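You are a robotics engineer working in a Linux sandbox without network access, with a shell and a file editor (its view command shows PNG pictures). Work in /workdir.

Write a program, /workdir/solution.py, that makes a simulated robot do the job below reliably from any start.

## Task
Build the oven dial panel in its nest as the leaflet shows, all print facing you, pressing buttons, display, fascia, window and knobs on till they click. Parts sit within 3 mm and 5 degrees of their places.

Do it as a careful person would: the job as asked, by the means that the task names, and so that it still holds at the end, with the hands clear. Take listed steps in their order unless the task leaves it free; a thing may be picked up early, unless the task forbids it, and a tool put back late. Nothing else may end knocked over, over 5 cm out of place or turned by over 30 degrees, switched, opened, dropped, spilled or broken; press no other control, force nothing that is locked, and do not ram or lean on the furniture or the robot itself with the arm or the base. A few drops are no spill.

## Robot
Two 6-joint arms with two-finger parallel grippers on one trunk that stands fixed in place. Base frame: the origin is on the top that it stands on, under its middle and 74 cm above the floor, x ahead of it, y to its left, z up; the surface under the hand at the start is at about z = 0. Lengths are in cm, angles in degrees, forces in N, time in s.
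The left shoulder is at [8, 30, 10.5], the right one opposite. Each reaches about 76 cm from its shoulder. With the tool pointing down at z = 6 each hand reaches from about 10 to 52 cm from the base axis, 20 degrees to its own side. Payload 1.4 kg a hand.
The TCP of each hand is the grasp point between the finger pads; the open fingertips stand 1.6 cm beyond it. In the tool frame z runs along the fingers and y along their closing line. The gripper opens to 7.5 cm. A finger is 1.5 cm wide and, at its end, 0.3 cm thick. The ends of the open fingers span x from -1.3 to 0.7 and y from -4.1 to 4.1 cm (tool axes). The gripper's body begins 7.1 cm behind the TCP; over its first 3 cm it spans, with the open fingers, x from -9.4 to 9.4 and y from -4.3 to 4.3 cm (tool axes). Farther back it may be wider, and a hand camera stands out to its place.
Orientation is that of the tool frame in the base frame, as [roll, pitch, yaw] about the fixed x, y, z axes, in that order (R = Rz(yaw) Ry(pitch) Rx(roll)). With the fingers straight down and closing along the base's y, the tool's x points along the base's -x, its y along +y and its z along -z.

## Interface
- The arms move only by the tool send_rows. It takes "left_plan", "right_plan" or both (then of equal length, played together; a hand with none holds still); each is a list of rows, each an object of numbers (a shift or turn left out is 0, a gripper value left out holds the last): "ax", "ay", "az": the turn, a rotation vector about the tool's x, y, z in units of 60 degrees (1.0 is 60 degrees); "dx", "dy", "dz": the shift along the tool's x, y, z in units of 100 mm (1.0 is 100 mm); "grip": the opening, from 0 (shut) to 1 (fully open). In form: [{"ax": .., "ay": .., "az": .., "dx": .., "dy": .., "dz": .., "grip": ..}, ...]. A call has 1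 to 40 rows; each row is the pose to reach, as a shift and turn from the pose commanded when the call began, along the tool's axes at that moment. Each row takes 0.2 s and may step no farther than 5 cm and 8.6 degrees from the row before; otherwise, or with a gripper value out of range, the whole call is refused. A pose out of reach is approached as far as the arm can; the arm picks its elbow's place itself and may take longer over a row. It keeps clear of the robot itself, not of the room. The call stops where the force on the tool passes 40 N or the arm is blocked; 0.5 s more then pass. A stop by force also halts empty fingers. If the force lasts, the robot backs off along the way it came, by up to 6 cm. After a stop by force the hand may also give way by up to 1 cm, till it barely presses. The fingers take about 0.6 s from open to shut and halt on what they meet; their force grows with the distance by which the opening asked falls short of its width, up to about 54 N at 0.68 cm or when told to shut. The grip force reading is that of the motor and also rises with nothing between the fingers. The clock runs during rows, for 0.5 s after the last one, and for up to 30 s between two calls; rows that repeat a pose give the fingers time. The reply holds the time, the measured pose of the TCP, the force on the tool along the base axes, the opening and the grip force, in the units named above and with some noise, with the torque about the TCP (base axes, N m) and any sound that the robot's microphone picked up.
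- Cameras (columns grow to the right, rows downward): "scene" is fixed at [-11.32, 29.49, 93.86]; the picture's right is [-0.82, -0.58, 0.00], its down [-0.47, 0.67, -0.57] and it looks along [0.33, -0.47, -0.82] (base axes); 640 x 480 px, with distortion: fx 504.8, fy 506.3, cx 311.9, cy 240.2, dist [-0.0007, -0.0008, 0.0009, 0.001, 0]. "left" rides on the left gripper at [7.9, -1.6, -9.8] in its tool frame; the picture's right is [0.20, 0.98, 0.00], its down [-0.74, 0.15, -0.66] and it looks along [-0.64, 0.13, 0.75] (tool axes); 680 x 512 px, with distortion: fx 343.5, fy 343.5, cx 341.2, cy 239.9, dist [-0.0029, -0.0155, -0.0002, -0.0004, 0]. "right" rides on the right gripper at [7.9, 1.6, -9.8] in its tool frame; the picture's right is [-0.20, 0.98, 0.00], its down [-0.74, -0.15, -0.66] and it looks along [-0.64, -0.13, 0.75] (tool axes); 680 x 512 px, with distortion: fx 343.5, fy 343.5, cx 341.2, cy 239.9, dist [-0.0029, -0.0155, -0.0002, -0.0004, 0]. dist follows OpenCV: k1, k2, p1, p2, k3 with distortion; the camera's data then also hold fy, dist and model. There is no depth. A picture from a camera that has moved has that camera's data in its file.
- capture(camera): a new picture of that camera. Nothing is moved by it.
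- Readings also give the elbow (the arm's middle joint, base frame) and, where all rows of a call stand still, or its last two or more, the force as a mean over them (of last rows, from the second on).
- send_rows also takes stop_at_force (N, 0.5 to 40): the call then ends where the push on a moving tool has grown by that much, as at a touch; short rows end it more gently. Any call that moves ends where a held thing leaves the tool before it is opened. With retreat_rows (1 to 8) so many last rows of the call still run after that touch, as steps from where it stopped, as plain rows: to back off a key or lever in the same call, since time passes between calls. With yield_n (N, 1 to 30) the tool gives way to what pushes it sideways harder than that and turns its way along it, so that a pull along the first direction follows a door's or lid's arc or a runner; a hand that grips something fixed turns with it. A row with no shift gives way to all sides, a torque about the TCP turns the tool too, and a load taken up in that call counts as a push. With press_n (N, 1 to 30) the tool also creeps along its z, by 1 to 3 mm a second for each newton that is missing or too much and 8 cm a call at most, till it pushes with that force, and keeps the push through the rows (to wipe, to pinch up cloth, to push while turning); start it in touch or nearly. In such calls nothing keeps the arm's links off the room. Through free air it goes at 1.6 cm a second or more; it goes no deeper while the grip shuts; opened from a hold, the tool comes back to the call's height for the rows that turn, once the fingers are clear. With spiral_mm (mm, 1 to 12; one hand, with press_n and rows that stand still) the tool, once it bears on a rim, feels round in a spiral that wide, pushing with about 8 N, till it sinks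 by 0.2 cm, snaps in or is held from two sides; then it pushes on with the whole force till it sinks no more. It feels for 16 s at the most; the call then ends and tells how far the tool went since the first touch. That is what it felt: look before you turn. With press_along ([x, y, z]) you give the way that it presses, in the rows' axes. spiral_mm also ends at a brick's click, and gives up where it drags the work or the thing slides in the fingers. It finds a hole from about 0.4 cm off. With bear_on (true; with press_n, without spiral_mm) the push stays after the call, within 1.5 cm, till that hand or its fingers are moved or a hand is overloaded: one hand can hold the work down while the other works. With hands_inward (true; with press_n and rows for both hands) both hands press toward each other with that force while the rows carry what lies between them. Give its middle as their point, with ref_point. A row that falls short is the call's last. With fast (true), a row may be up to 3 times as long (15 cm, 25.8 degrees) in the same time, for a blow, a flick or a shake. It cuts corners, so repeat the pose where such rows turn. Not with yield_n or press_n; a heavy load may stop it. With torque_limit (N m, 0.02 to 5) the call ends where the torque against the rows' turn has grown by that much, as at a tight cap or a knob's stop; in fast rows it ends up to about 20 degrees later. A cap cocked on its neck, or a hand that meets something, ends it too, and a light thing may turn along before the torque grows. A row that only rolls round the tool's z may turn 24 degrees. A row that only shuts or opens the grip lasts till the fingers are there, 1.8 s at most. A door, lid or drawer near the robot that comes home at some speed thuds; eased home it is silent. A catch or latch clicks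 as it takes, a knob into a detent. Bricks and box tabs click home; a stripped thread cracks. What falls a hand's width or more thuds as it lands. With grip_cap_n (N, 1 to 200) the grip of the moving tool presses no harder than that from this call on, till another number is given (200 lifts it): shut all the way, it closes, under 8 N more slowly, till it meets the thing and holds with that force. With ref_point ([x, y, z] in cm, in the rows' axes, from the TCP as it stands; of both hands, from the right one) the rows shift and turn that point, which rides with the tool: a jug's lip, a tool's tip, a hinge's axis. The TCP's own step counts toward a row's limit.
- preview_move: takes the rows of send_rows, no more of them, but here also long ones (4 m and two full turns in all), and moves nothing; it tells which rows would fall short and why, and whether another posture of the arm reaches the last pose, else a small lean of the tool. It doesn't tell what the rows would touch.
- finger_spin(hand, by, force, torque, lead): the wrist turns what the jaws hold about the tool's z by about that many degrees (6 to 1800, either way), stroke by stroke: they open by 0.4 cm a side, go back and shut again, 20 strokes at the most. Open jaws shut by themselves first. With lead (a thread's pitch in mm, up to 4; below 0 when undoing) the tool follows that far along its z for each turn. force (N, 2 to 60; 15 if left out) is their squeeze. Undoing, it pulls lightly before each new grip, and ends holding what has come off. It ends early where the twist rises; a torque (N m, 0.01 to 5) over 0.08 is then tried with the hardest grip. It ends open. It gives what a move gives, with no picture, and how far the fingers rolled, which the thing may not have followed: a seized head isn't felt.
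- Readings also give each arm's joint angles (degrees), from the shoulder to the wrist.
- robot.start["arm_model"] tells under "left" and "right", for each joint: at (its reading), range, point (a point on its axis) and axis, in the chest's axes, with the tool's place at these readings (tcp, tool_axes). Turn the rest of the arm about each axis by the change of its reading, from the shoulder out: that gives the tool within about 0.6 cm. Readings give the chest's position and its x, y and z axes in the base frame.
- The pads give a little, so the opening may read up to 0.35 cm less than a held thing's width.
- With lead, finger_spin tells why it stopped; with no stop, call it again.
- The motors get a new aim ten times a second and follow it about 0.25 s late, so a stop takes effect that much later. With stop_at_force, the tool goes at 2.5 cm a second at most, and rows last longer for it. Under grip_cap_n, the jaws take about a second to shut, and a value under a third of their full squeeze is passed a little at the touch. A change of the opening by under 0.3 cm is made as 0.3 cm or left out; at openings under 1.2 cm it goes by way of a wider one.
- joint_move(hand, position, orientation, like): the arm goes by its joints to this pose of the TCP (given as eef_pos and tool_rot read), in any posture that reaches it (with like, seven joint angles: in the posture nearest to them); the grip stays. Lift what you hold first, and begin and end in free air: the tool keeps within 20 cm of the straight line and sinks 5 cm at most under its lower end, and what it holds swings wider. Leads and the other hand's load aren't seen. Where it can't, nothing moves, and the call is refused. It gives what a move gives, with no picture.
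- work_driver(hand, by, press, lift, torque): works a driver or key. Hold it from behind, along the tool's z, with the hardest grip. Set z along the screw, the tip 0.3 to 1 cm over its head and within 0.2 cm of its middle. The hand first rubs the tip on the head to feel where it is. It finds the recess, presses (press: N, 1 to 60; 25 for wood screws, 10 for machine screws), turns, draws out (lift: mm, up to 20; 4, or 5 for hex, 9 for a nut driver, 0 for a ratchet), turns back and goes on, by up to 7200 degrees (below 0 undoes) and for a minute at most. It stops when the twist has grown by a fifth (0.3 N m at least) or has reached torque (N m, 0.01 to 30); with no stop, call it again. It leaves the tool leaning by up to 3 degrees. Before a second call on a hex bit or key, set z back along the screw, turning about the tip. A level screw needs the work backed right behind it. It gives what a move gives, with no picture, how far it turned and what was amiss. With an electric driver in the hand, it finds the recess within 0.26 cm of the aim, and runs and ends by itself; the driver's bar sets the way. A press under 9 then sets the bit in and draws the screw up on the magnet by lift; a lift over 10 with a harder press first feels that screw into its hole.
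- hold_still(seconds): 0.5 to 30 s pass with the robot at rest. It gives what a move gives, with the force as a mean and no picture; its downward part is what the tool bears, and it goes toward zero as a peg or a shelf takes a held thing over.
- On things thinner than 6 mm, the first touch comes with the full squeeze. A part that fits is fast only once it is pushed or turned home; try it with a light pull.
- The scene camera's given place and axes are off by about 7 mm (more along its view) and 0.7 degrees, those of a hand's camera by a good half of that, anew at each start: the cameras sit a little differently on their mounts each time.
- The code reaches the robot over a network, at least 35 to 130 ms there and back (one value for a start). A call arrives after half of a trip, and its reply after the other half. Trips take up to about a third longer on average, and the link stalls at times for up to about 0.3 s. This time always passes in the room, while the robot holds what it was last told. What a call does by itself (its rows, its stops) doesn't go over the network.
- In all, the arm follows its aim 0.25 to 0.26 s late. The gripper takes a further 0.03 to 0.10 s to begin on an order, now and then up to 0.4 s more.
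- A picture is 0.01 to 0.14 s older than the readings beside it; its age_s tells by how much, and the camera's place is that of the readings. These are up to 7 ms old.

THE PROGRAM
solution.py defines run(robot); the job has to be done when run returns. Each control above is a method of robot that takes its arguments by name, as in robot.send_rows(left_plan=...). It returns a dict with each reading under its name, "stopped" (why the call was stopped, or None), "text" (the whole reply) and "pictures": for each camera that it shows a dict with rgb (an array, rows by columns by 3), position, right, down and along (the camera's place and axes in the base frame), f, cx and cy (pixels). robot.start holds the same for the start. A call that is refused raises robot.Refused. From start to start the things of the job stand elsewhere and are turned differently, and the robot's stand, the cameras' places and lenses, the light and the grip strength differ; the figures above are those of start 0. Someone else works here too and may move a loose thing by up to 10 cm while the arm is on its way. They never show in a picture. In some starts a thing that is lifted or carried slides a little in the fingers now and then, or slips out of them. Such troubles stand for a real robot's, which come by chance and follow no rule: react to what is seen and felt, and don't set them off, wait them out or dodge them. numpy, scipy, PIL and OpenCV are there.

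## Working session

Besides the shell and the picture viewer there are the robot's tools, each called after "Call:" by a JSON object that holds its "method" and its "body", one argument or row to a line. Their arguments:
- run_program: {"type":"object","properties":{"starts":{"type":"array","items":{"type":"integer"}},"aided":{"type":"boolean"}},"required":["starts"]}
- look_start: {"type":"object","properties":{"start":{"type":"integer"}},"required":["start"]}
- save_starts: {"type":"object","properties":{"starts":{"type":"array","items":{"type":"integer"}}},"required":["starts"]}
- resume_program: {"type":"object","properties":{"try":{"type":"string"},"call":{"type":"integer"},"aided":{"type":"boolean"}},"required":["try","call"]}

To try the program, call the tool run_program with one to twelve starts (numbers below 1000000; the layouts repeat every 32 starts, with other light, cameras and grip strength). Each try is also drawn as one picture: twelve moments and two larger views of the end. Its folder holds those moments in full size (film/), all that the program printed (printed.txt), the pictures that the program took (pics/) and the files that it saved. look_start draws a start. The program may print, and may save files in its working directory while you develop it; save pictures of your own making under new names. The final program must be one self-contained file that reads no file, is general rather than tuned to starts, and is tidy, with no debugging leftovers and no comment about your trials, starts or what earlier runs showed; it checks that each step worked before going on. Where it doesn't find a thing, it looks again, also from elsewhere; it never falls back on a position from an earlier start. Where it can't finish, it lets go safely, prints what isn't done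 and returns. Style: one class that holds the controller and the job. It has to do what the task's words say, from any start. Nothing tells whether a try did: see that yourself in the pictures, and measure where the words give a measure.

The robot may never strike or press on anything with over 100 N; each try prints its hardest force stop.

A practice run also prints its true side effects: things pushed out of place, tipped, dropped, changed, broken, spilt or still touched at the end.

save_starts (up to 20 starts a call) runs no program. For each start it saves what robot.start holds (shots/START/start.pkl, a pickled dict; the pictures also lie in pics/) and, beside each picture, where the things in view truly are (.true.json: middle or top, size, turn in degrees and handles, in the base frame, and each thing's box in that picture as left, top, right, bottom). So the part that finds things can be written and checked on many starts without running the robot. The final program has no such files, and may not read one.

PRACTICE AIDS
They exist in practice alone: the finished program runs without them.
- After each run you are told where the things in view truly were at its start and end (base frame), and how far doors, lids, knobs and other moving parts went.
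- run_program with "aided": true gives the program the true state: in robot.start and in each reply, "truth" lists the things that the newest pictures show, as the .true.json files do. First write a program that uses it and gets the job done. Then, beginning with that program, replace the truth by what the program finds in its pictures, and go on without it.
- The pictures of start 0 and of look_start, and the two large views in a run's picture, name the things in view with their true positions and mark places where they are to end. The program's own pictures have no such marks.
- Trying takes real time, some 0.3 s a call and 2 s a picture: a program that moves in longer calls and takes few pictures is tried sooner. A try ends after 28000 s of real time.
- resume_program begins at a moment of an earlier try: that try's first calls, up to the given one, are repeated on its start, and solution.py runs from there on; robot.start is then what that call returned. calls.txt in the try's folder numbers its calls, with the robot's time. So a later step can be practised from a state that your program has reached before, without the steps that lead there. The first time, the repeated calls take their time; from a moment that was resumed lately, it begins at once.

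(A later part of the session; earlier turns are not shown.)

View /workdir/view/m0.png

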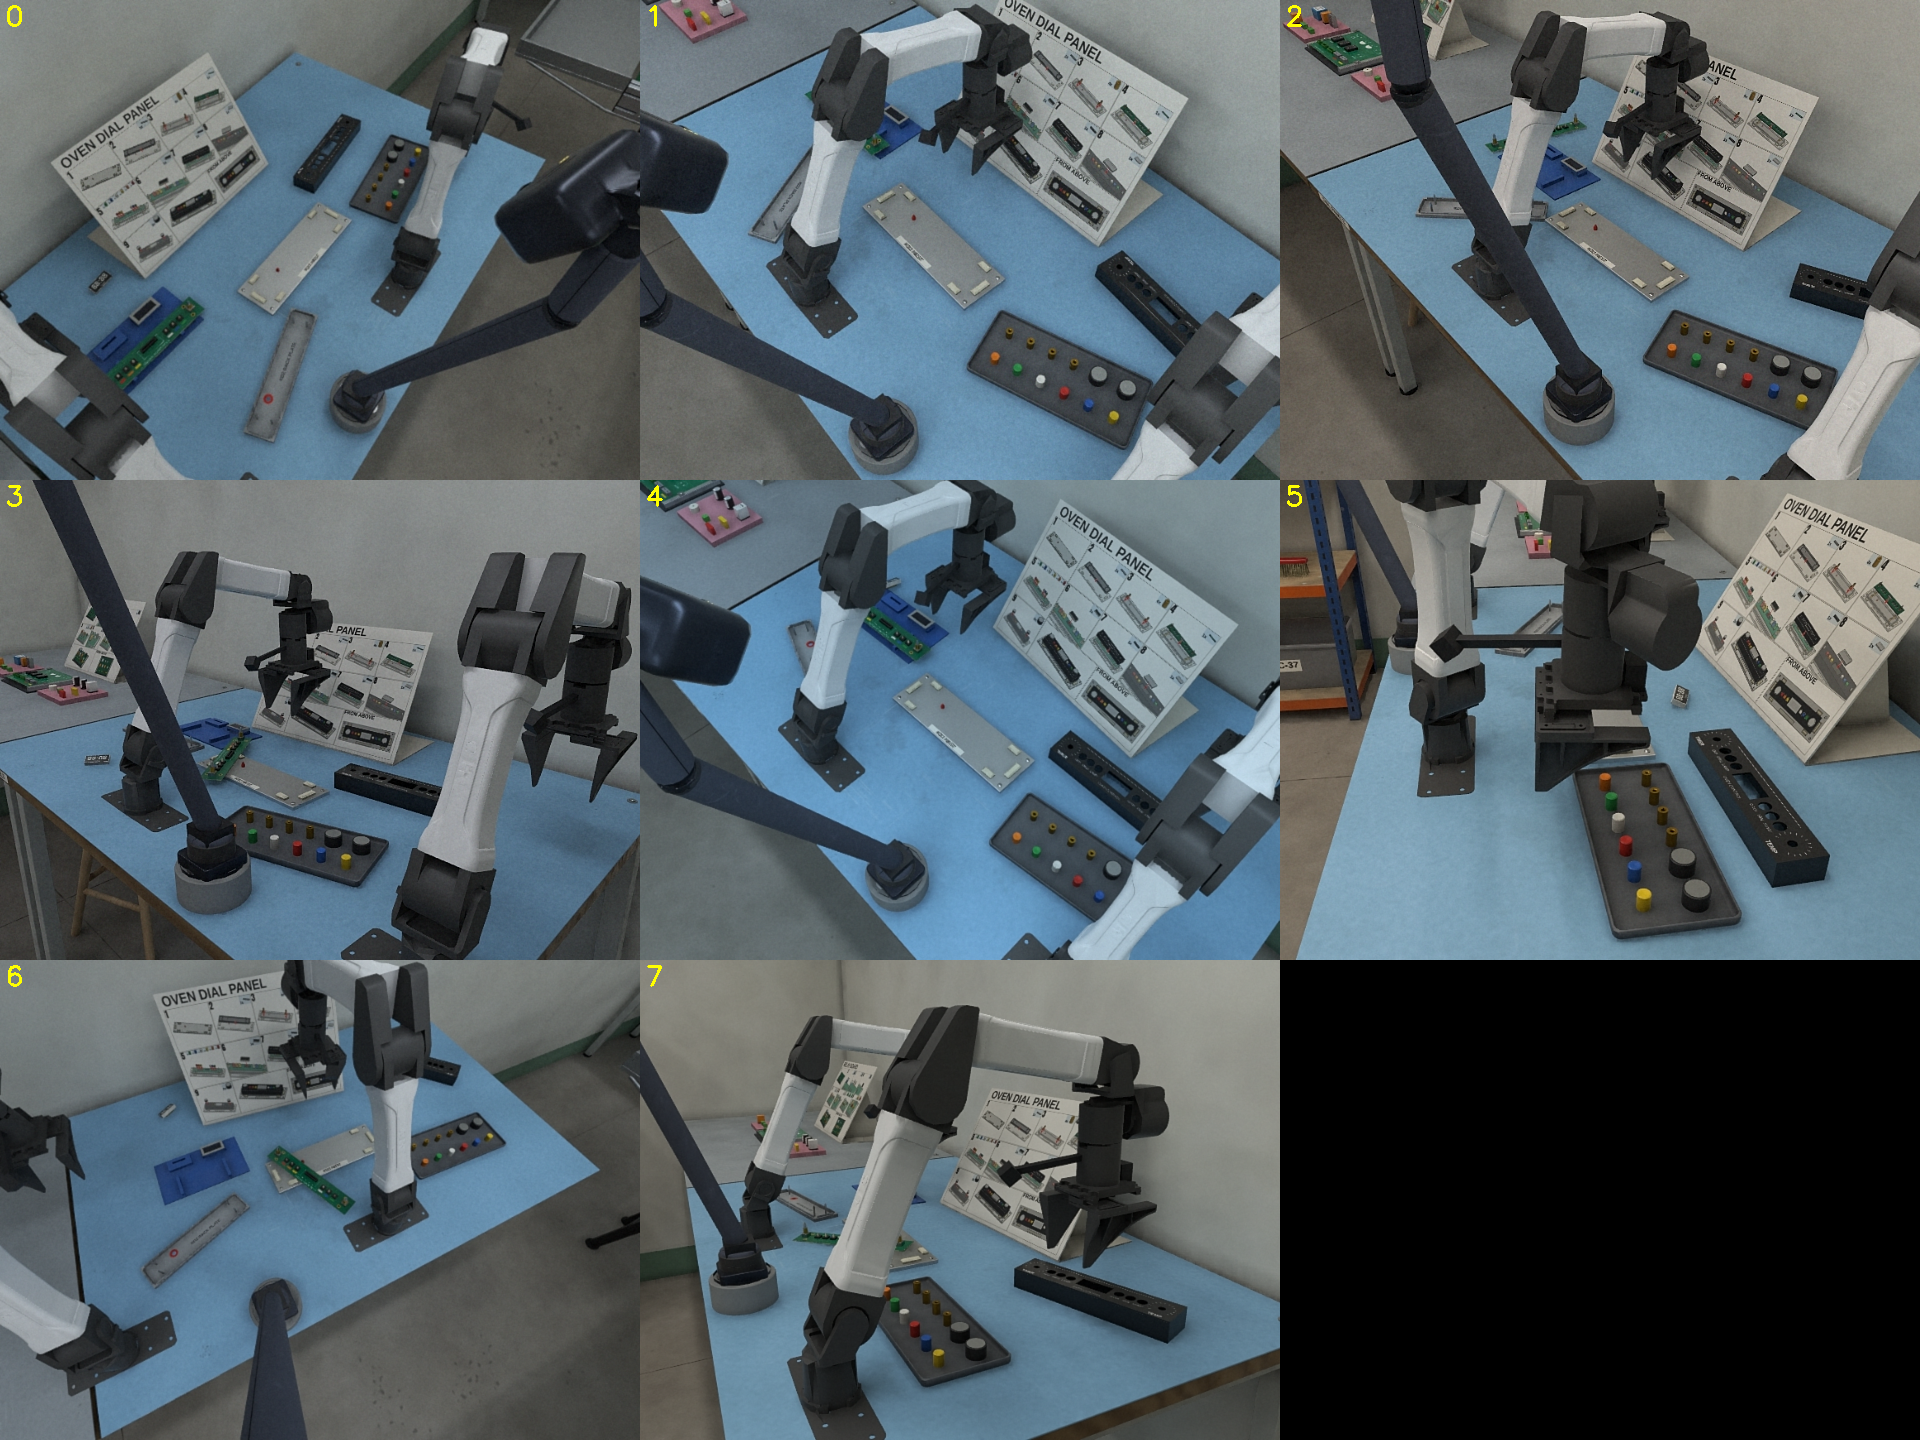

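View /workdir/view/m1.png

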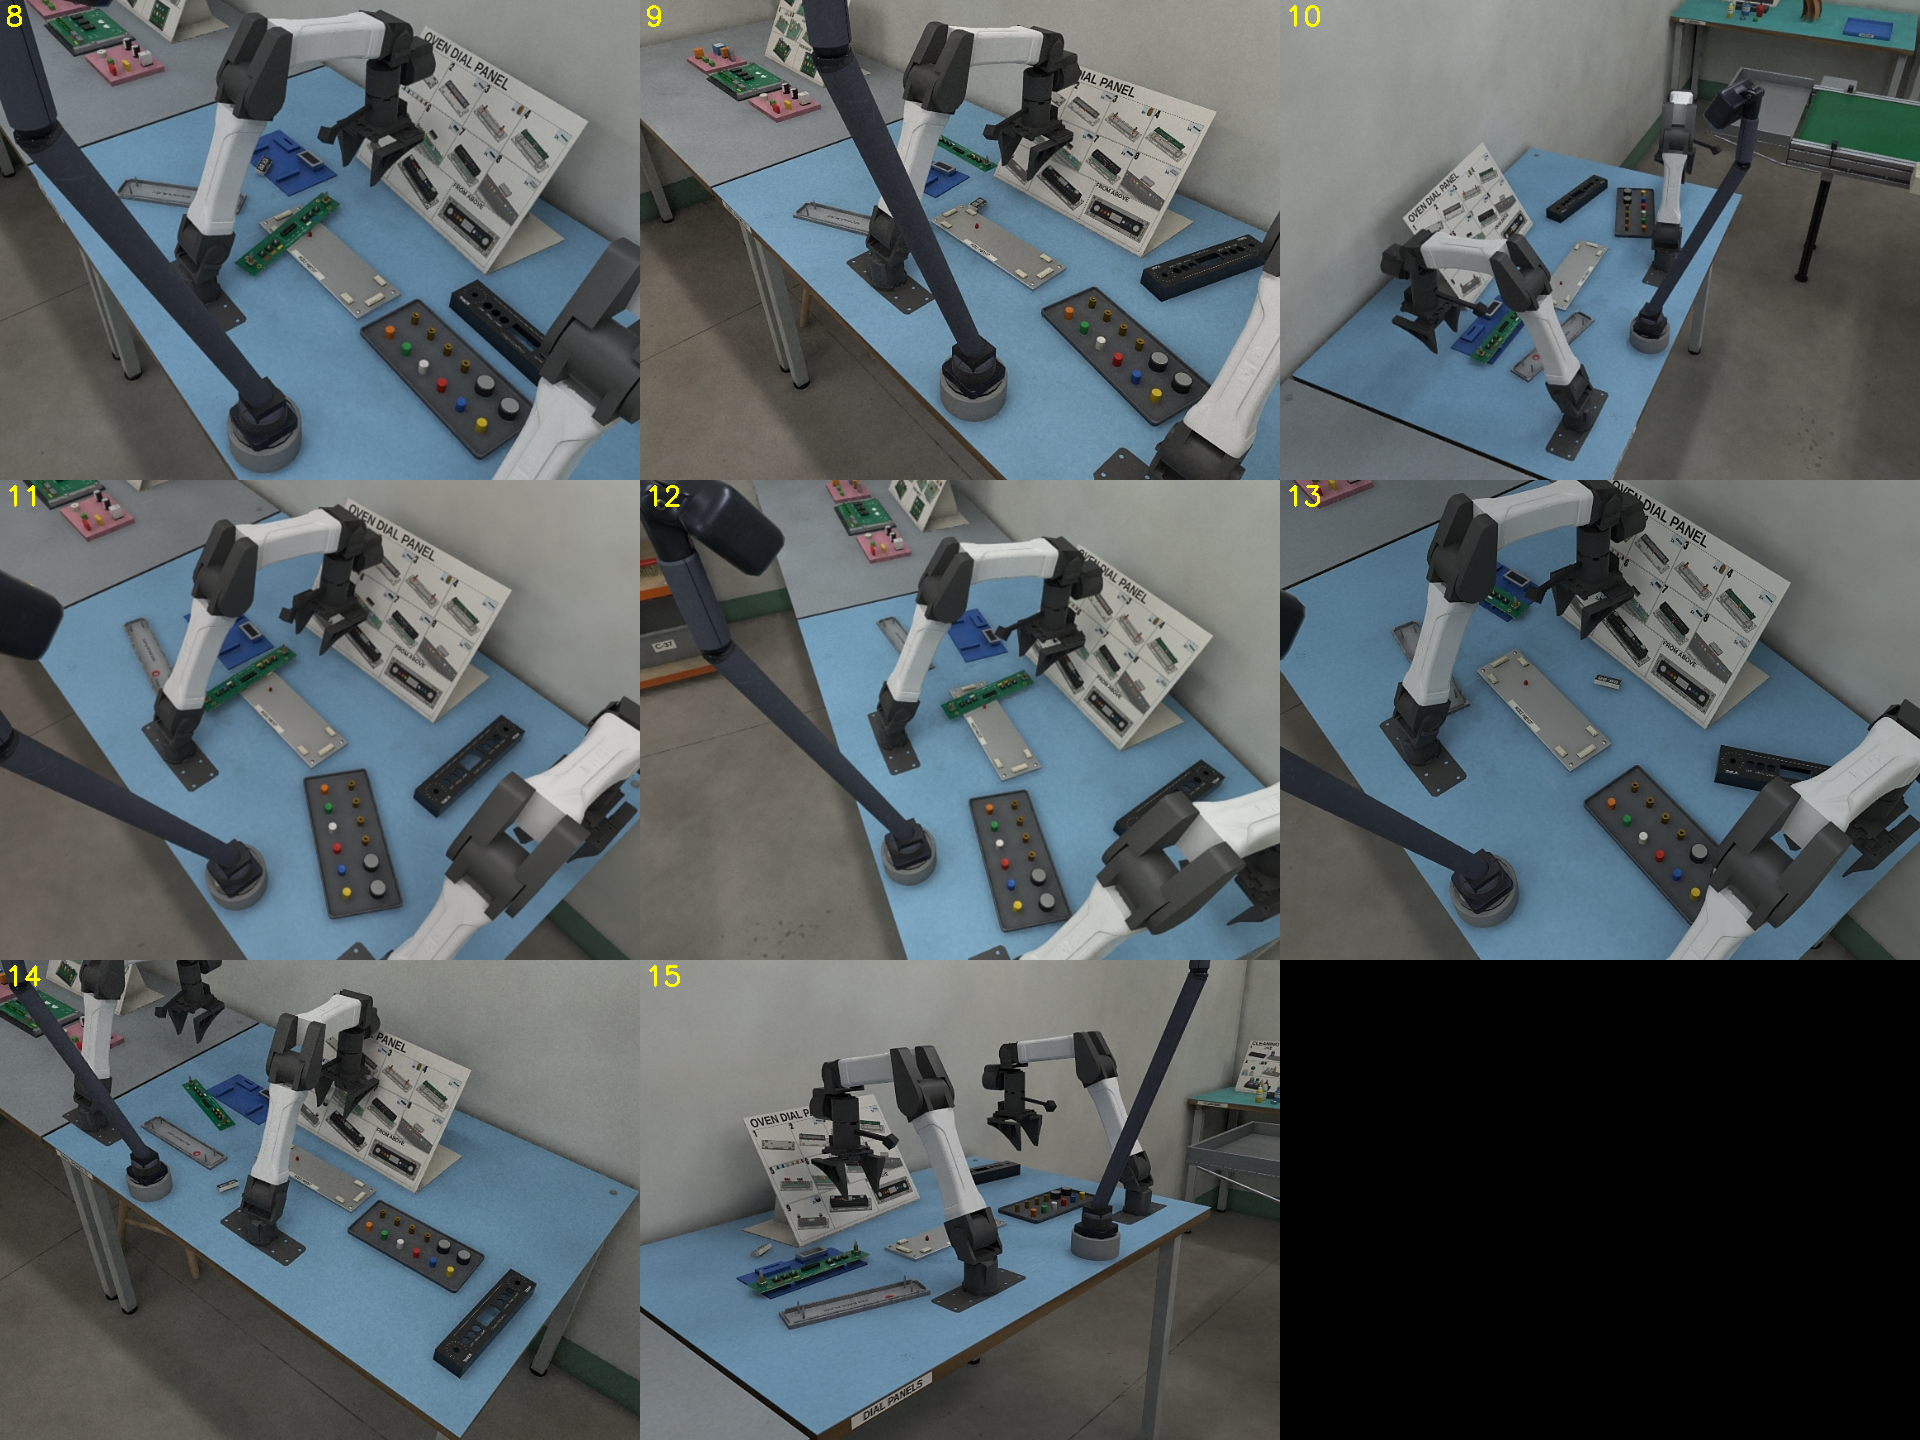

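View /workdir/view/m2.png

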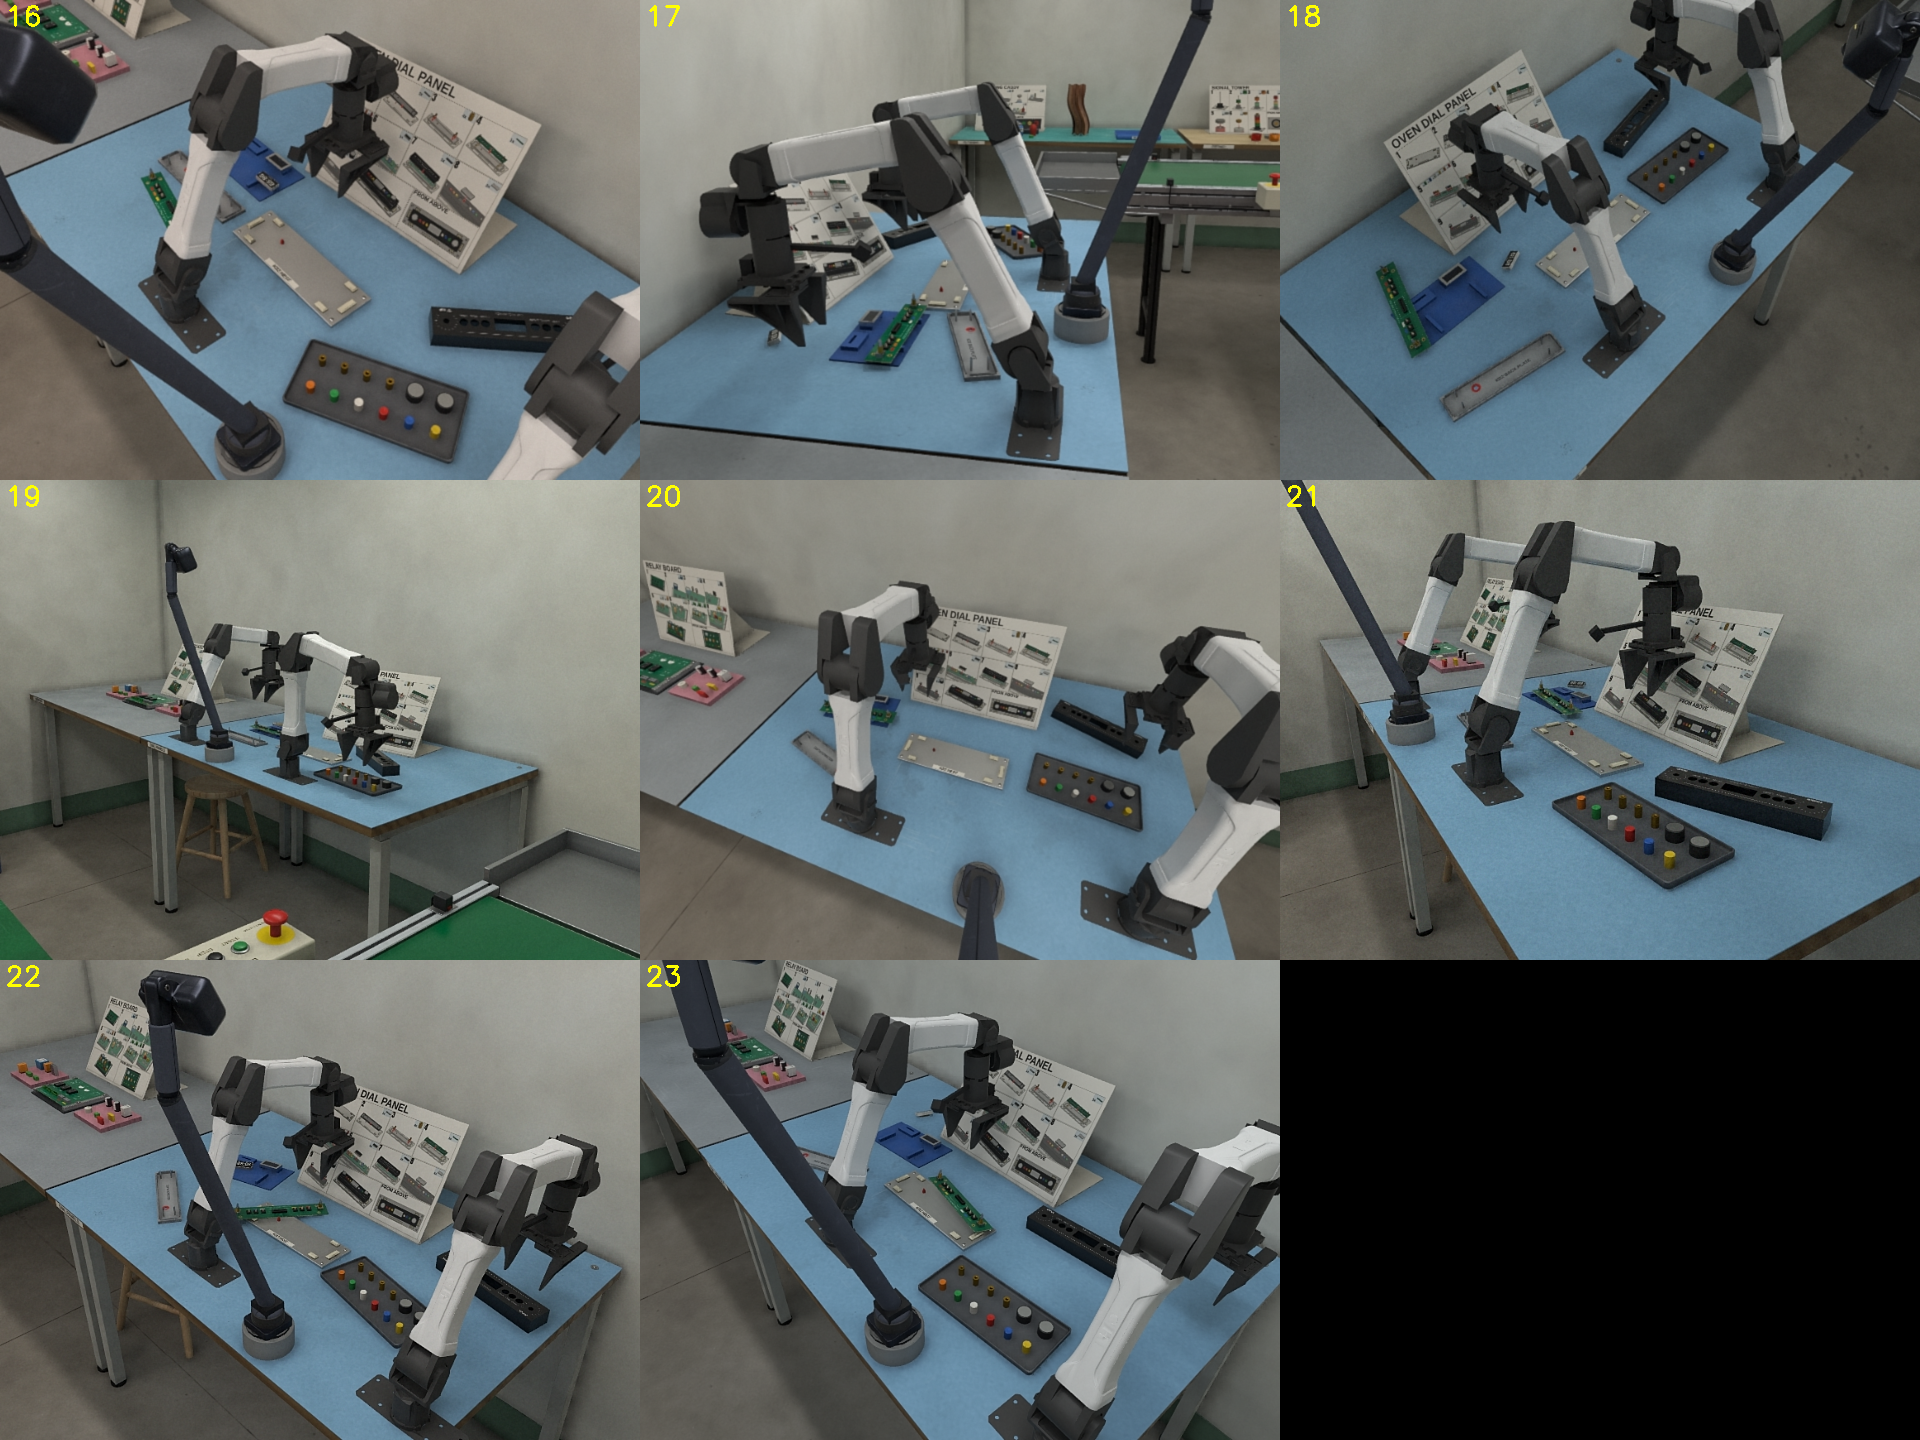

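View /workdir/view/m3.png

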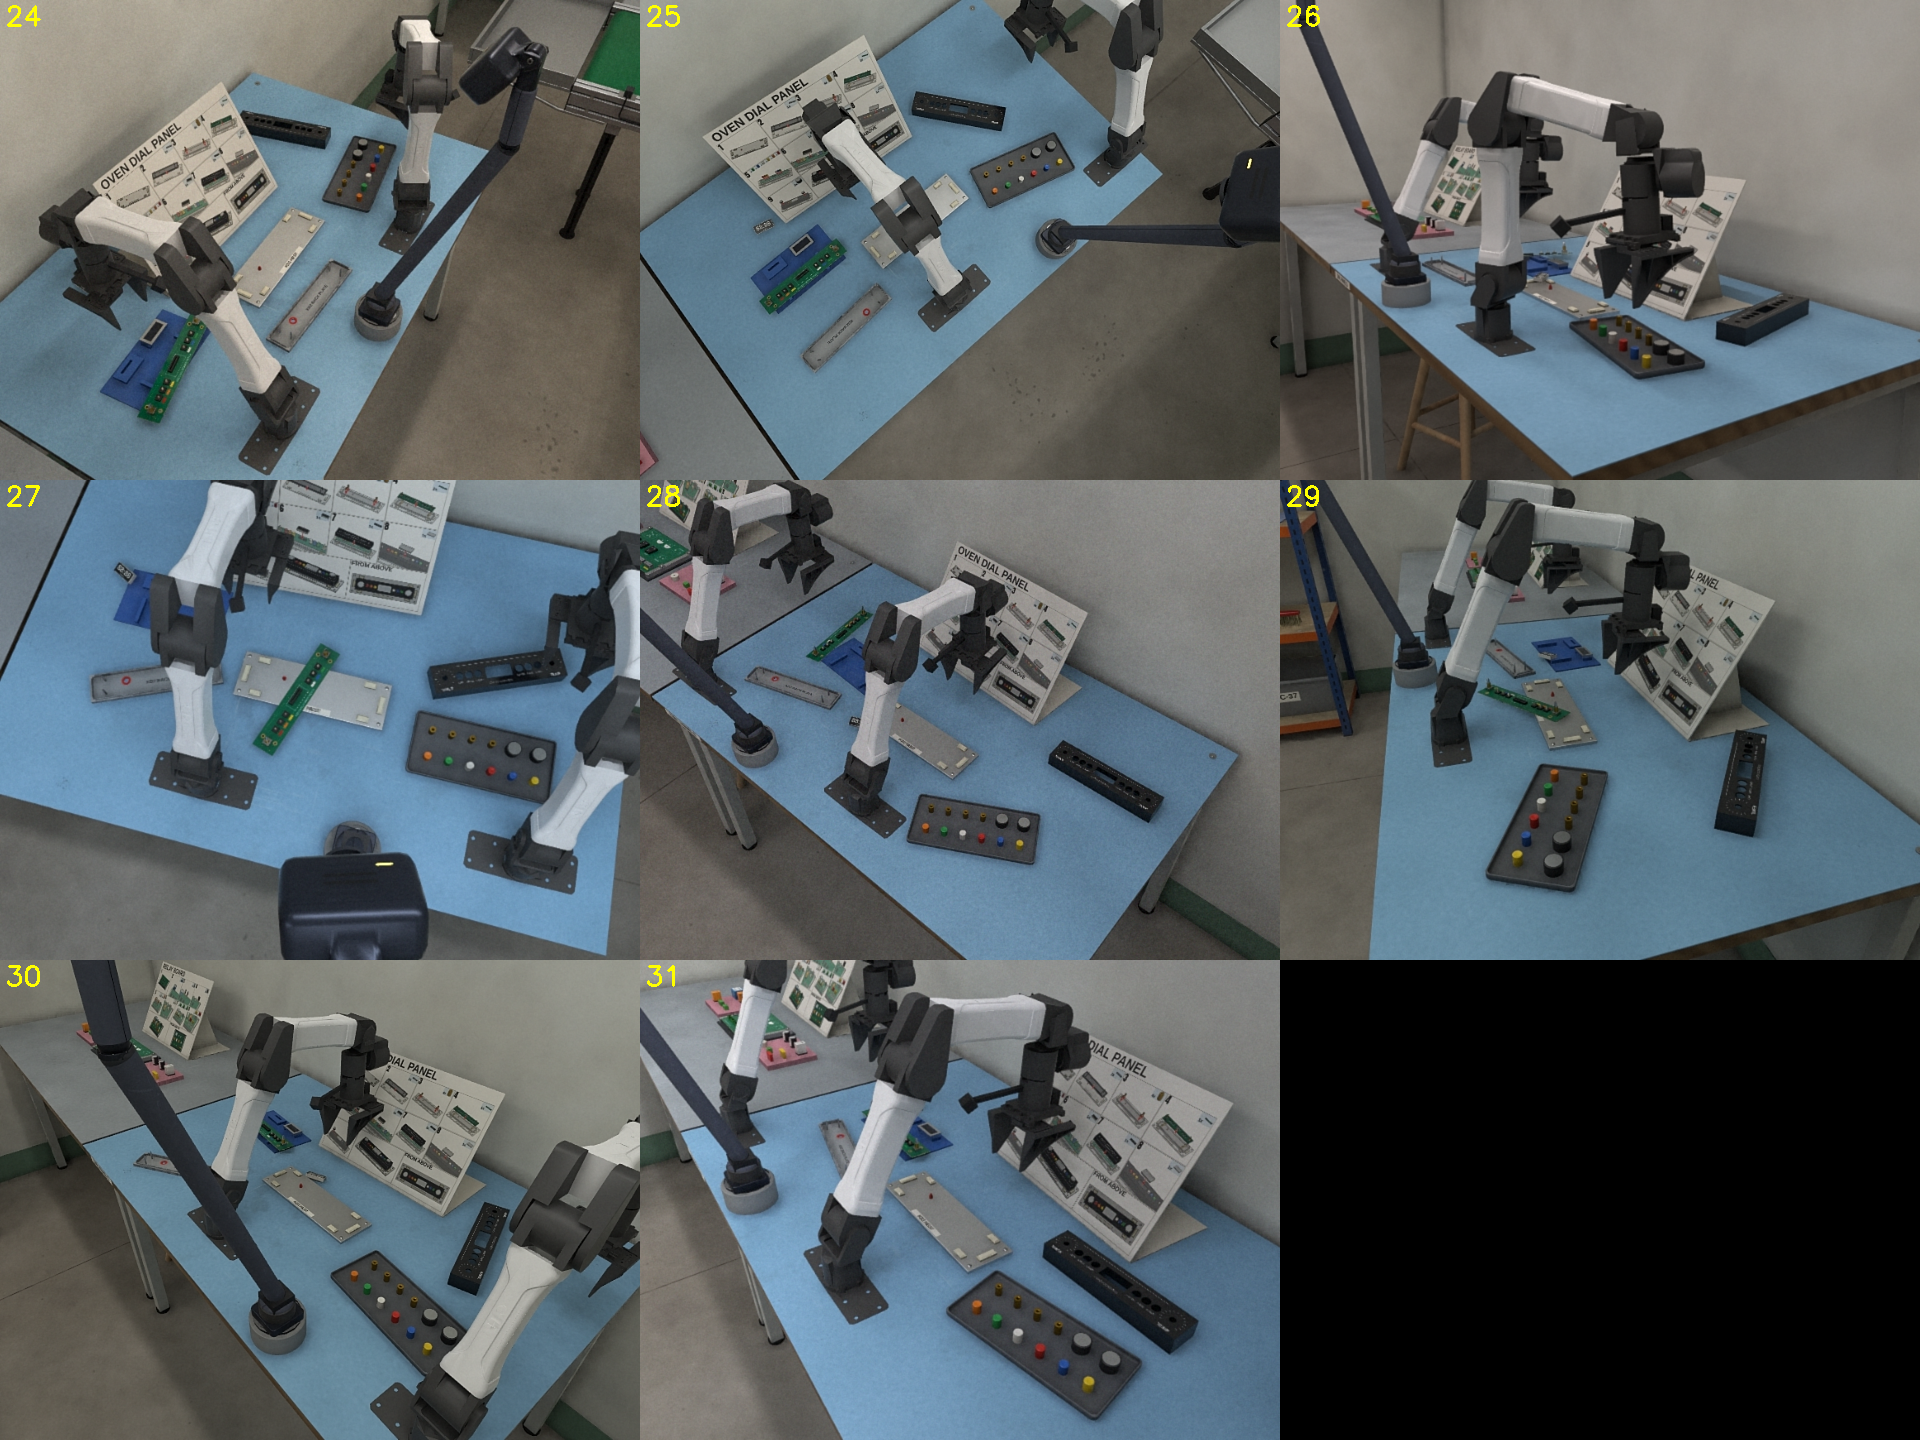

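```bash
cd /workdir; cat > dev/xlib.py <<'E'
import numpy as np, cv2, pickle, time
from scipy.spatial.transform import Rotation as Rot
DOWN=np.diag([-1.,1.,-1.])
def Rz(a): return Rot.from_euler('z',a,degrees=True).as_matrix()
def Ry(a): return Rot.from_euler('y',a,degrees=True).as_matrix()
def Rx(a): return Rot.from_euler('x',a,degrees=True).as_matrix()
class X:
    def __init__(s,robot):
        s.r=robot; s.last=robot.start; s.n=0; s.log=[]
    def pose(s,h):
        return np.array(s.last[h+'_eef_pos'],float),Rot.from_euler('xyz',s.last[h+'_tool_rot'],degrees=True).as_matrix()
    def rel(s,h,d,rv,grip=None,step=4.5,**kw):
        n=int(max(1,np.ceil(np.linalg.norm(d)/step),np.ceil(np.degrees(np.linalg.norm(rv))/8)))
        rows=[]
        for i in range(1,n+1):
            a=np.degrees(rv)*i/n/60; e=np.array(d)*i/n/10
            row=dict(ax=float(a[0]),ay=float(a[1]),az=float(a[2]),dx=float(e[0]),dy=float(e[1]),dz=float(e[2]))
            if grip is not None: row['grip']=grip
            rows.append(row)
        t=time.time()
        s.last=s.r.send_rows(**{h+'_plan':rows},**kw)
        print('move',round(time.time()-t,2),s.last['stopped'],s.last[h+'_eef_pos'],s.last[h+'_tool_rot'],s.last[h+'_wrist_force'],list(s.last.get('pictures',{})))
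        return s.last
    def go(s,h,p,R,it=1,**kw):
        for k in range(it):
            p0,R0=s.pose(h)
            s.rel(h,R0.T@(np.array(p,float)-p0),Rot.from_matrix(R0.T@R).as_rotvec(),**kw)
    def cap(s,c,tag=''):
        t=time.time()
        r=s.r.capture(camera=c)
        print('cap',tag,round(time.time()-t,2))
        s.log.append((tag,c,r)); pickle.dump(s.log,open('log.pkl','wb'))
        return r
E
cat > dev/e1.py <<'E'
def run(robot):
    x=X(robot); h='right'
    print([a for a in dir(robot) if not a.startswith('_')])
    x.go(h,[15,-55,22],DOWN)
    print(x.last['text']); print(x.last.keys())
    x.go(h,[28,-25,25],DOWN@Ry(0),it=2)
    r=x.cap(h,'a'); print(r['text']); print(r.keys())
    x.go(h,[36,-20,28],Ry(-15)@DOWN,it=2); x.cap(h,'b')
    x.go(h,[40,-12,28],Ry(-15)@DOWN,it=2); x.cap(h,'c')
    x.go(h,[40,-28,28],Ry(-15)@DOWN,it=2); x.cap(h,'d')
    x.go(h,[38,-12,20],Ry(-15)@DOWN,it=2); x.cap(h,'e')
    x.go(h,[38,-28,20],Ry(-15)@DOWN,it=2); x.cap(h,'f')
    x.go(h,[27,-18,12],DOWN,it=2); x.cap(h,'nest')
    x.go(h,[27,-18,12],Ry(25)@DOWN,it=2); x.cap(h,'nest')
    x.go(h,[36,5,14],Ry(20)@DOWN,it=2); x.cap(h,'board')
    x.go(h,[18,2,14],Rz(17)@Ry(20)@DOWN,it=2); x.cap(h,'plate')
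    x.go(h,[30,-20,20],DOWN,it=1)
    x.go(h,[39,-50,13],Ry(20)@DOWN,it=2); x.cap(h,'fascia')
    x.go(h,[22,-52,12],Ry(20)@DOWN,it=2); x.cap(h,'tray')
    print(robot.preview_move(right_plan=[dict(dx=-5.0)]))
E
cat dev/xlib.py dev/e1.py > solution.py
```

```text
(no output)
```

Call:
{"method": "run_program", "body": {
  "starts": [0],
  "aided": true
}}

```text
start 0: the program ran to its end; ended at 28 s after 39 calls; force stops 0; side effects: none; picture: runs/004_start0/film.png
truly, at the start (base frame, cm): grey back plate middle [15.0, 2.4, 1.4], turned -73.0 degrees; dial board middle [38.5, 13.9, 3.1], turned -93.0 degrees; brass spacer middle [23.8, -42.8, 1.3], turned -82.0 degrees; brass spacer middle [24.4, -46.6, 1.3], turned -82.0 degrees; brass spacer middle [25.0, -50.4, 1.3], turned -82.0 degrees; brass spacer middle [25.5, -54.1, 1.3], turned -82.0 degrees; red button middle [20.4, -55.5, 1.3], turned -82.0 degrees; orange button middle [18.7, -43.6, 1.3], turned -82.0 degrees; yellow button middle [21.6, -63.4, 1.3], turned -82.0 degrees; white button middle [19.9, -51.5, 1.3], turned -82.0 degrees; blue button middle [21.0, -59.4, 1.3], turned -82.0 degrees; green button middle [19.3, -47.6, 1.3], turned -82.0 degrees; silver-topped knob middle [26.1, -58.2, 1.3], turned -82.0 degrees; silver-topped knob middle [26.8, -62.8, 1.3], turned -82.0 degrees; digit display middle [58.4, 9.6, 0.6], turned -84.0 degrees; black fascia middle [40.1, -50.0, 1.7], turned 96.0 degrees
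truly, at the end (base frame, cm): grey back plate middle [15.0, 2.4, 1.4], turned -73.0 degrees; dial board middle [38.5, 13.9, 3.1], turned -93.0 degrees; brass spacer middle [23.8, -42.8, 1.3], turned -82.0 degrees; brass spacer middle [24.4, -46.6, 1.3], turned -82.0 degrees; brass spacer middle [25.0, -50.4, 1.3], turned -82.0 degrees; brass spacer middle [25.5, -54.1, 1.3], turned -82.0 degrees; red button middle [20.4, -55.5, 1.3], turned -82.0 degrees; orange button middle [18.7, -43.6, 1.3], turned -82.0 degrees; yellow button middle [21.6, -63.4, 1.3], turned -82.0 degrees; white button middle [19.9, -51.5, 1.3], turned -82.0 degrees; blue button middle [21.0, -59.4, 1.3], turned -82.0 degrees; green button middle [19.3, -47.6, 1.3], turned -82.0 degrees; silver-topped knob middle [26.1, -58.2, 1.3], turned -82.0 degrees; silver-topped knob middle [26.8, -62.8, 1.3], turned -82.0 degrees; digit display middle [58.4, 9.6, 0.6], turned -84.0 degrees; black fascia middle [40.1, -50.0, 1.7], turned 96.0 degrees
 'right hand would fall short: row 1 (row 1: joint 4 at its end (1 is at the shoulder); short by 44.0 cm and 0.0 degrees; no clear posture reaches the last pose from here)', 'right hand would fall short': 'row 1 (row 1: joint 4 at its end (1 is at the shoulder); short by 44.0 cm and 0.0 degrees; no clear posture reaches the last pose from here)', 'truth': [{'name': 'grey back plate', 'centre': [15.0, 2.4, 1.4], 'size': [26.0, 5.8, 2.8], 'yaw': -73.0, 'tilt': 0, 'foot_top_z': [0.0, 2.8]}, {'name': 'dial board', 'centre': [38.5, 13.9, 3.1], 'size': [24.8, 4.6, 3.3], 'yaw': -93.0, 'tilt': 0, 'foot_top_z': [1.4, 4.7]}, {'name': 'brass spacer', 'centre': [23.8, -42.8, 1.3], 'size': [1.2, 1.2, 1.8], 'yaw': -82.0, 'tilt': 0, 'foot_top_z': [0.4, 2.2]}, {'name': 'brass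 spacer', 'centre': [24.4, -46.6, 1.3], 'size': [1.2, 1.2, 1.8], 'yaw': -82.0, 'tilt': 0, 'foot_top_z': [0.4, 2.2]}, {'name': 'brass spacer', 'centre': [25.0, -50.4, 1.3], 'size': [1.2, 1.2, 1.8], 'yaw': -82.0, 'tilt': 0, 'foot_top_z': [0.4, 2.2]}, {'name': 'brass spacer', 'centre': [25.5, -54.1, 1.3], 'size': [1.2, 1.2, 1.8], 'yaw': -82.0, 'tilt': 0, 'foot_top_z': [0.4, 2.2]}, {'name': 'red button', 'centre': [20.4, -55.5, 1.3], 'size': [1.4, 1.4, 1.8], 'yaw': -82.0, 'tilt': 0, 'foot_top_z': [0.4, 2.2]}, {'name': 'orange button', 'centre': [18.7, -43.6, 1.3], 'size': [1.4, 1.4, 1.8], 'yaw': -82.0, 'tilt': 0, 'foot_top_z': [0.4, 2.2]}, {'name': 'yellow button', 'centre': [21.6, -63.4, 1.3], 'size': [1.4, 1.4, 1.8], 'yaw': -82.0, 'tilt': 0, 'foot_top_z': [0.4, 2.2]}, {'name': 'white button', 'centre': [19.9, -51.5, 1.3], 'size': [1.4, 1.4, 1.8], 'yaw': -82.0, 'tilt': 0, 'foot_top_z': [0.4, 2.2]}, {'name': 'blue button', 'centre': [21.0, -59.4, 1.3], 'size': [1.4, 1.4, 1.8], 'yaw': -82.0, 'tilt': 0, 'foot_top_z': [0.4, 2.2]}, {'name': 'green button', 'centre': [19.3, -47.6, 1.3], 'size': [1.4, 1.4, 1.8], 'yaw': -82.0, 'tilt': 0, 'foot_top_z': [0.4, 2.2]}, {'name': 'silver-topped knob', 'centre': [26.1, -58.2, 1.3], 'size': [2.8, 2.8, 1.8], 'yaw': -82.0, 'tilt': 0, 'foot_top_z': [0.4, 2.2]}, {'name': 'silver-topped knob', 'centre': [26.8, -62.8, 1.3], 'size': [2.8, 2.8, 1.8], 'yaw': -82.0, 'tilt': 0, 'foot_top_z': [0.4, 2.2]}, {'name': 'digit display', 'centre': [58.4, 9.6, 0.6], 'size': [5.0, 2.2, 1.4], 'yaw': -84.0, 'tilt': 20, 'foot_top_z': [-0.5, 1.6]}, {'name': 'black fascia', 'centre': [40.1, -50.0, 1.7], 'size': [26.0, 5.8, 3.3], 'yaw': 96.0, 'tilt': 0, 'foot_top_z': [0.0, 3.3]}], 'pictures': {}}
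```

```bash
cd /workdir/runs/004_start0; ls -R . | head -80; cut -c1-300 printed.txt | head -120; cut -c1-200 calls.txt | head -20
```

```text
.:
calls.txt
film
film.png
log.pkl
pics
printed.txt
solution.py

./film:
00_0s.png
01_5s.png
02_5s.png
03_11s.png
04_11s.png
05_16s.png
06_16s.png
07_21s.png
08_21s.png
09_27s.png
10_27s.png
11_28s.png

./pics:
000_left.json
000_left.png
000_right.json
000_right.png
000_scene.json
000_scene.png
004_right.json
004_right.png
007_right.json
007_right.png
011_right.json
011_right.png
014_right.json
014_right.png
018_right.json
018_right.png
021_right.json
021_right.png
025_right.json
025_right.png
028_right.json
028_right.png
031_right.json
031_right.png
035_right.json
035_right.png
039_right.json
039_right.png
043_right.json
043_right.png
['Refused', 'start']
move 1.16 None [12.18, -58.81, 17.35] [179.9, -0.5, 179.9] [0.5, -0.8, -0.3] []
clock: 1.2
left_eef_pos: [39.68, 29.52, 12.16]
left_tool_rot: [-179.6, -0.5, 179.9]
left_wrist_force: [0.7, 0.0, -0.2]
left_moment: [-0.01, 0.01, 0.0]
left_gripper_width: 7.5
left_grip_force: 0.0
left_joint angles: [0.6, 24.8, 0.0, 75.1, 80.5, 89.6, 0.5]
left_elbow: [19.09, 29.88, 34.5]
right_eef_pos: [12.18, -58.81, 17.35]
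right_tool_rot: [179.9, -0.5, 179.9]
right_wrist_force: [0.5, -0.8, -0.3]
right_moment: [-0.03, 0.03, 0.02]
right_gripper_width: 7.5
right_grip_force: 0.0
right_joint angles: [-69.7, 8.8, 0.0, 84.1, 87.4, 90.4, -69.5]
right_elbow: [8.1, -35.7, 36.62]
right hand out of reach, approached as far as the arm can: row 3 (row 3: joint 4 at its end (1 is at the shoulder); short by 2.5 cm and 0.0 degrees)
right joints allow a turn about the tool's z of: [20.0, -40.0]
chest position: [-0.01, -0.01, 10.5]
chest axes: [[1.0, 0.0, 0.0], [0.0, 1.0, 0.0], [0.0, 0.0, 1.0]]
dict_keys(['stopped', 'text', 'clock', 'left_eef_pos', 'left_tool_rot', 'left_wrist_force', 'left_moment', 'left_gripper_width', 'left_grip_force', 'left_joint angles', 'left_elbow', 'right_eef_pos', 'right_tool_rot', 'right_wrist_force', 'right_moment', 'right_gripper_width', 'right_grip_force', 'r
move 0.88 None [13.59, -56.22, 18.18] [-178.8, 0.1, 180.0] [0.4, -4.0, 3.1] []
move 0.8 None [14.07, -55.12, 18.35] [-178.8, 0.2, -179.9] [0.9, -2.4, 2.7] []
cap a 1.37
taken
dict_keys(['stopped', 'text', 'taken', 'truth', 'pictures'])
move 0.85 None [15.15, -53.32, 18.52] [-178.5, 0.7, -179.8] [0.0, -3.3, 2.9] []
move 0.7 None [15.78, -52.38, 18.73] [-178.2, 1.2, 179.9] [1.5, -4.0, 3.0] []
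cap b 1.29
move 0.86 None [16.85, -50.64, 18.83] [-177.9, 1.8, 179.9] [0.5, -3.7, 2.2] []
move 1.43 None [17.37, -49.62, 19.0] [-177.8, 2.4, -180.0] [1.2, -2.7, 2.4] []
cap c 1.23
move 0.83 None [18.11, -48.91, 19.08] [-177.9, 3.0, -179.9] [-2.1, -0.6, 0.6] []
move 0.75 None [18.81, -48.25, 19.12] [-177.9, 3.3, -179.7] [2.1, -3.3, 2.9] []
cap d 1.45
move 2.22 None [38.14, -12.05, 20.31] [179.5, 15.6, 179.9] [-3.8, -2.6, -5.1] []
move 1.51 None [38.18, -11.98, 20.02] [-179.9, 15.2, 179.8] [-3.6, -2.6, -3.5] []
cap e 1.23
move 1.34 None [38.03, -27.77, 19.83] [-179.3, 14.4, 179.8] [3.9, 2.0, 1.9] []
move 0.76 None [38.0, -28.02, 19.93] [-179.8, 14.6, -179.9] [4.9, 0.4, 3.3] []
cap f 1.36
move 1.32 None [27.2, -18.23, 12.15] [179.8, 0.3, -179.7] [3.8, 1.3, 1.8] []
move 0.83 None [26.94, -17.97, 12.07] [180.0, 0.1, -180.0] [3.2, -0.2, 2.0] []
cap nest 1.77
move 1.35 None [26.56, -17.95, 11.86] [-179.9, -18.0, 179.6] [-4.4, -0.9, -1.7] []
move 0.72 None [26.56, -17.94, 11.86] [-179.9, -18.0, 179.6] [-2.6, 0.4, -0.9] []
cap nest 1.37
move 0.77 None [26.92, -17.26, 11.67] [179.6, -18.5, 179.8] [-3.7, -1.7, -1.2] []
move 0.71 None [27.29, -16.25, 11.66] [179.4, -18.2, -179.9] [-0.5, -2.2, -1.1] []
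cap board 1.35
move 0.84 None [25.32, -12.75, 11.89] [179.2, -18.4, -176.4] [-3.0, -2.1, -2.2] []
move 1.39 None [24.38, -10.99, 11.95] [179.4, -18.2, -174.8] [-2.2, -2.2, 0.1] []
cap plate 1.16
move 0.81 None [24.59, -11.32, 12.05] [179.6, -17.8, -175.3] [0.7, 1.7, 0.2] []
move 0.89 None [26.4, -14.89, 12.12] [178.9, -17.1, -175.7] [2.9, 1.6, 1.1] []
move 0.81 None [27.5, -17.86, 12.0] [179.2, -16.8, -176.5] [3.6, 2.0, 1.2] []
cap fascia 1.27
move 1.87 None [21.88, -52.01, 12.3] [-179.8, -19.6, -179.8] [-4.5, 3.9, -2.4] []
move 1.23 None [21.92, -52.13, 12.06] [179.9, -20.0, -179.9] [-4.5, 3.7, -2.4] []
cap tray 1.07
{'stopped': None, 'text': 'right hand would fall short: row 1 (row 1: joint 4 at its end (1 is at the shoulder); short by 44.0 cm and 0.0 degrees; no clear posture reaches the last pose from here)', 'right hand would fall short': 'row 1 (row 1: joint 4 at its end (1 is at the shoulder); short by 44.
1 1.2 s send_rows
2 2.0 s send_rows
3 2.8 s send_rows
4 2.9 s capture
5 3.7 s send_rows
6 4.5 s send_rows
7 4.6 s capture
8 5.4 s send_rows
9 6.2 s send_rows
10 6.3 s capture
11 7.2 s send_rows
12 8.0 s send_rows
13 8.1 s capture
14 10.7 s send_rows
15 11.5 s send_rows
16 11.6 s capture
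17 13.0 s send_rows
18 13.8 s send_rows
19 13.9 s capture
20 15.3 s send_rows
```

```bash
cd /workdir; cat > dev/mm.py <<'E'
import sys,cv2,numpy as np
# mm.py out cols scale rot files...
out,cols,sc,rot=sys.argv[1],int(sys.argv[2]),float(sys.argv[3]),int(sys.argv[4])
ims=[]
for f in sys.argv[5:]:
    im=cv2.imread(f)
    if rot: im=im[::-1,::-1].copy()
    im=cv2.resize(im,None,fx=sc,fy=sc,interpolation=cv2.INTER_CUBIC if sc>1 else cv2.INTER_AREA)
    cv2.putText(im,f.split('/')[-1][:-4],(4,16),0,0.55,(0,255,255),1)
    ims.append(im)
H=max(i.shape[0] for i in ims);W=max(i.shape[1] for i in ims)
ims=[np.pad(i,((0,H-i.shape[0]),(0,W-i.shape[1]),(0,0))) for i in ims]
while len(ims)%cols: ims.append(np.zeros_like(ims[0]))
cv2.imwrite(out,np.vstack([np.hstack(ims[i:i+cols]) for i in range(0,len(ims),cols)]))
E
P=runs/004_start0/pics; python3 dev/mm.py view/a.png 2 1.4 1 $P/018_right.png $P/021_right.png $P/025_right.png $P/028_right.png
```

```text
(no output)
```

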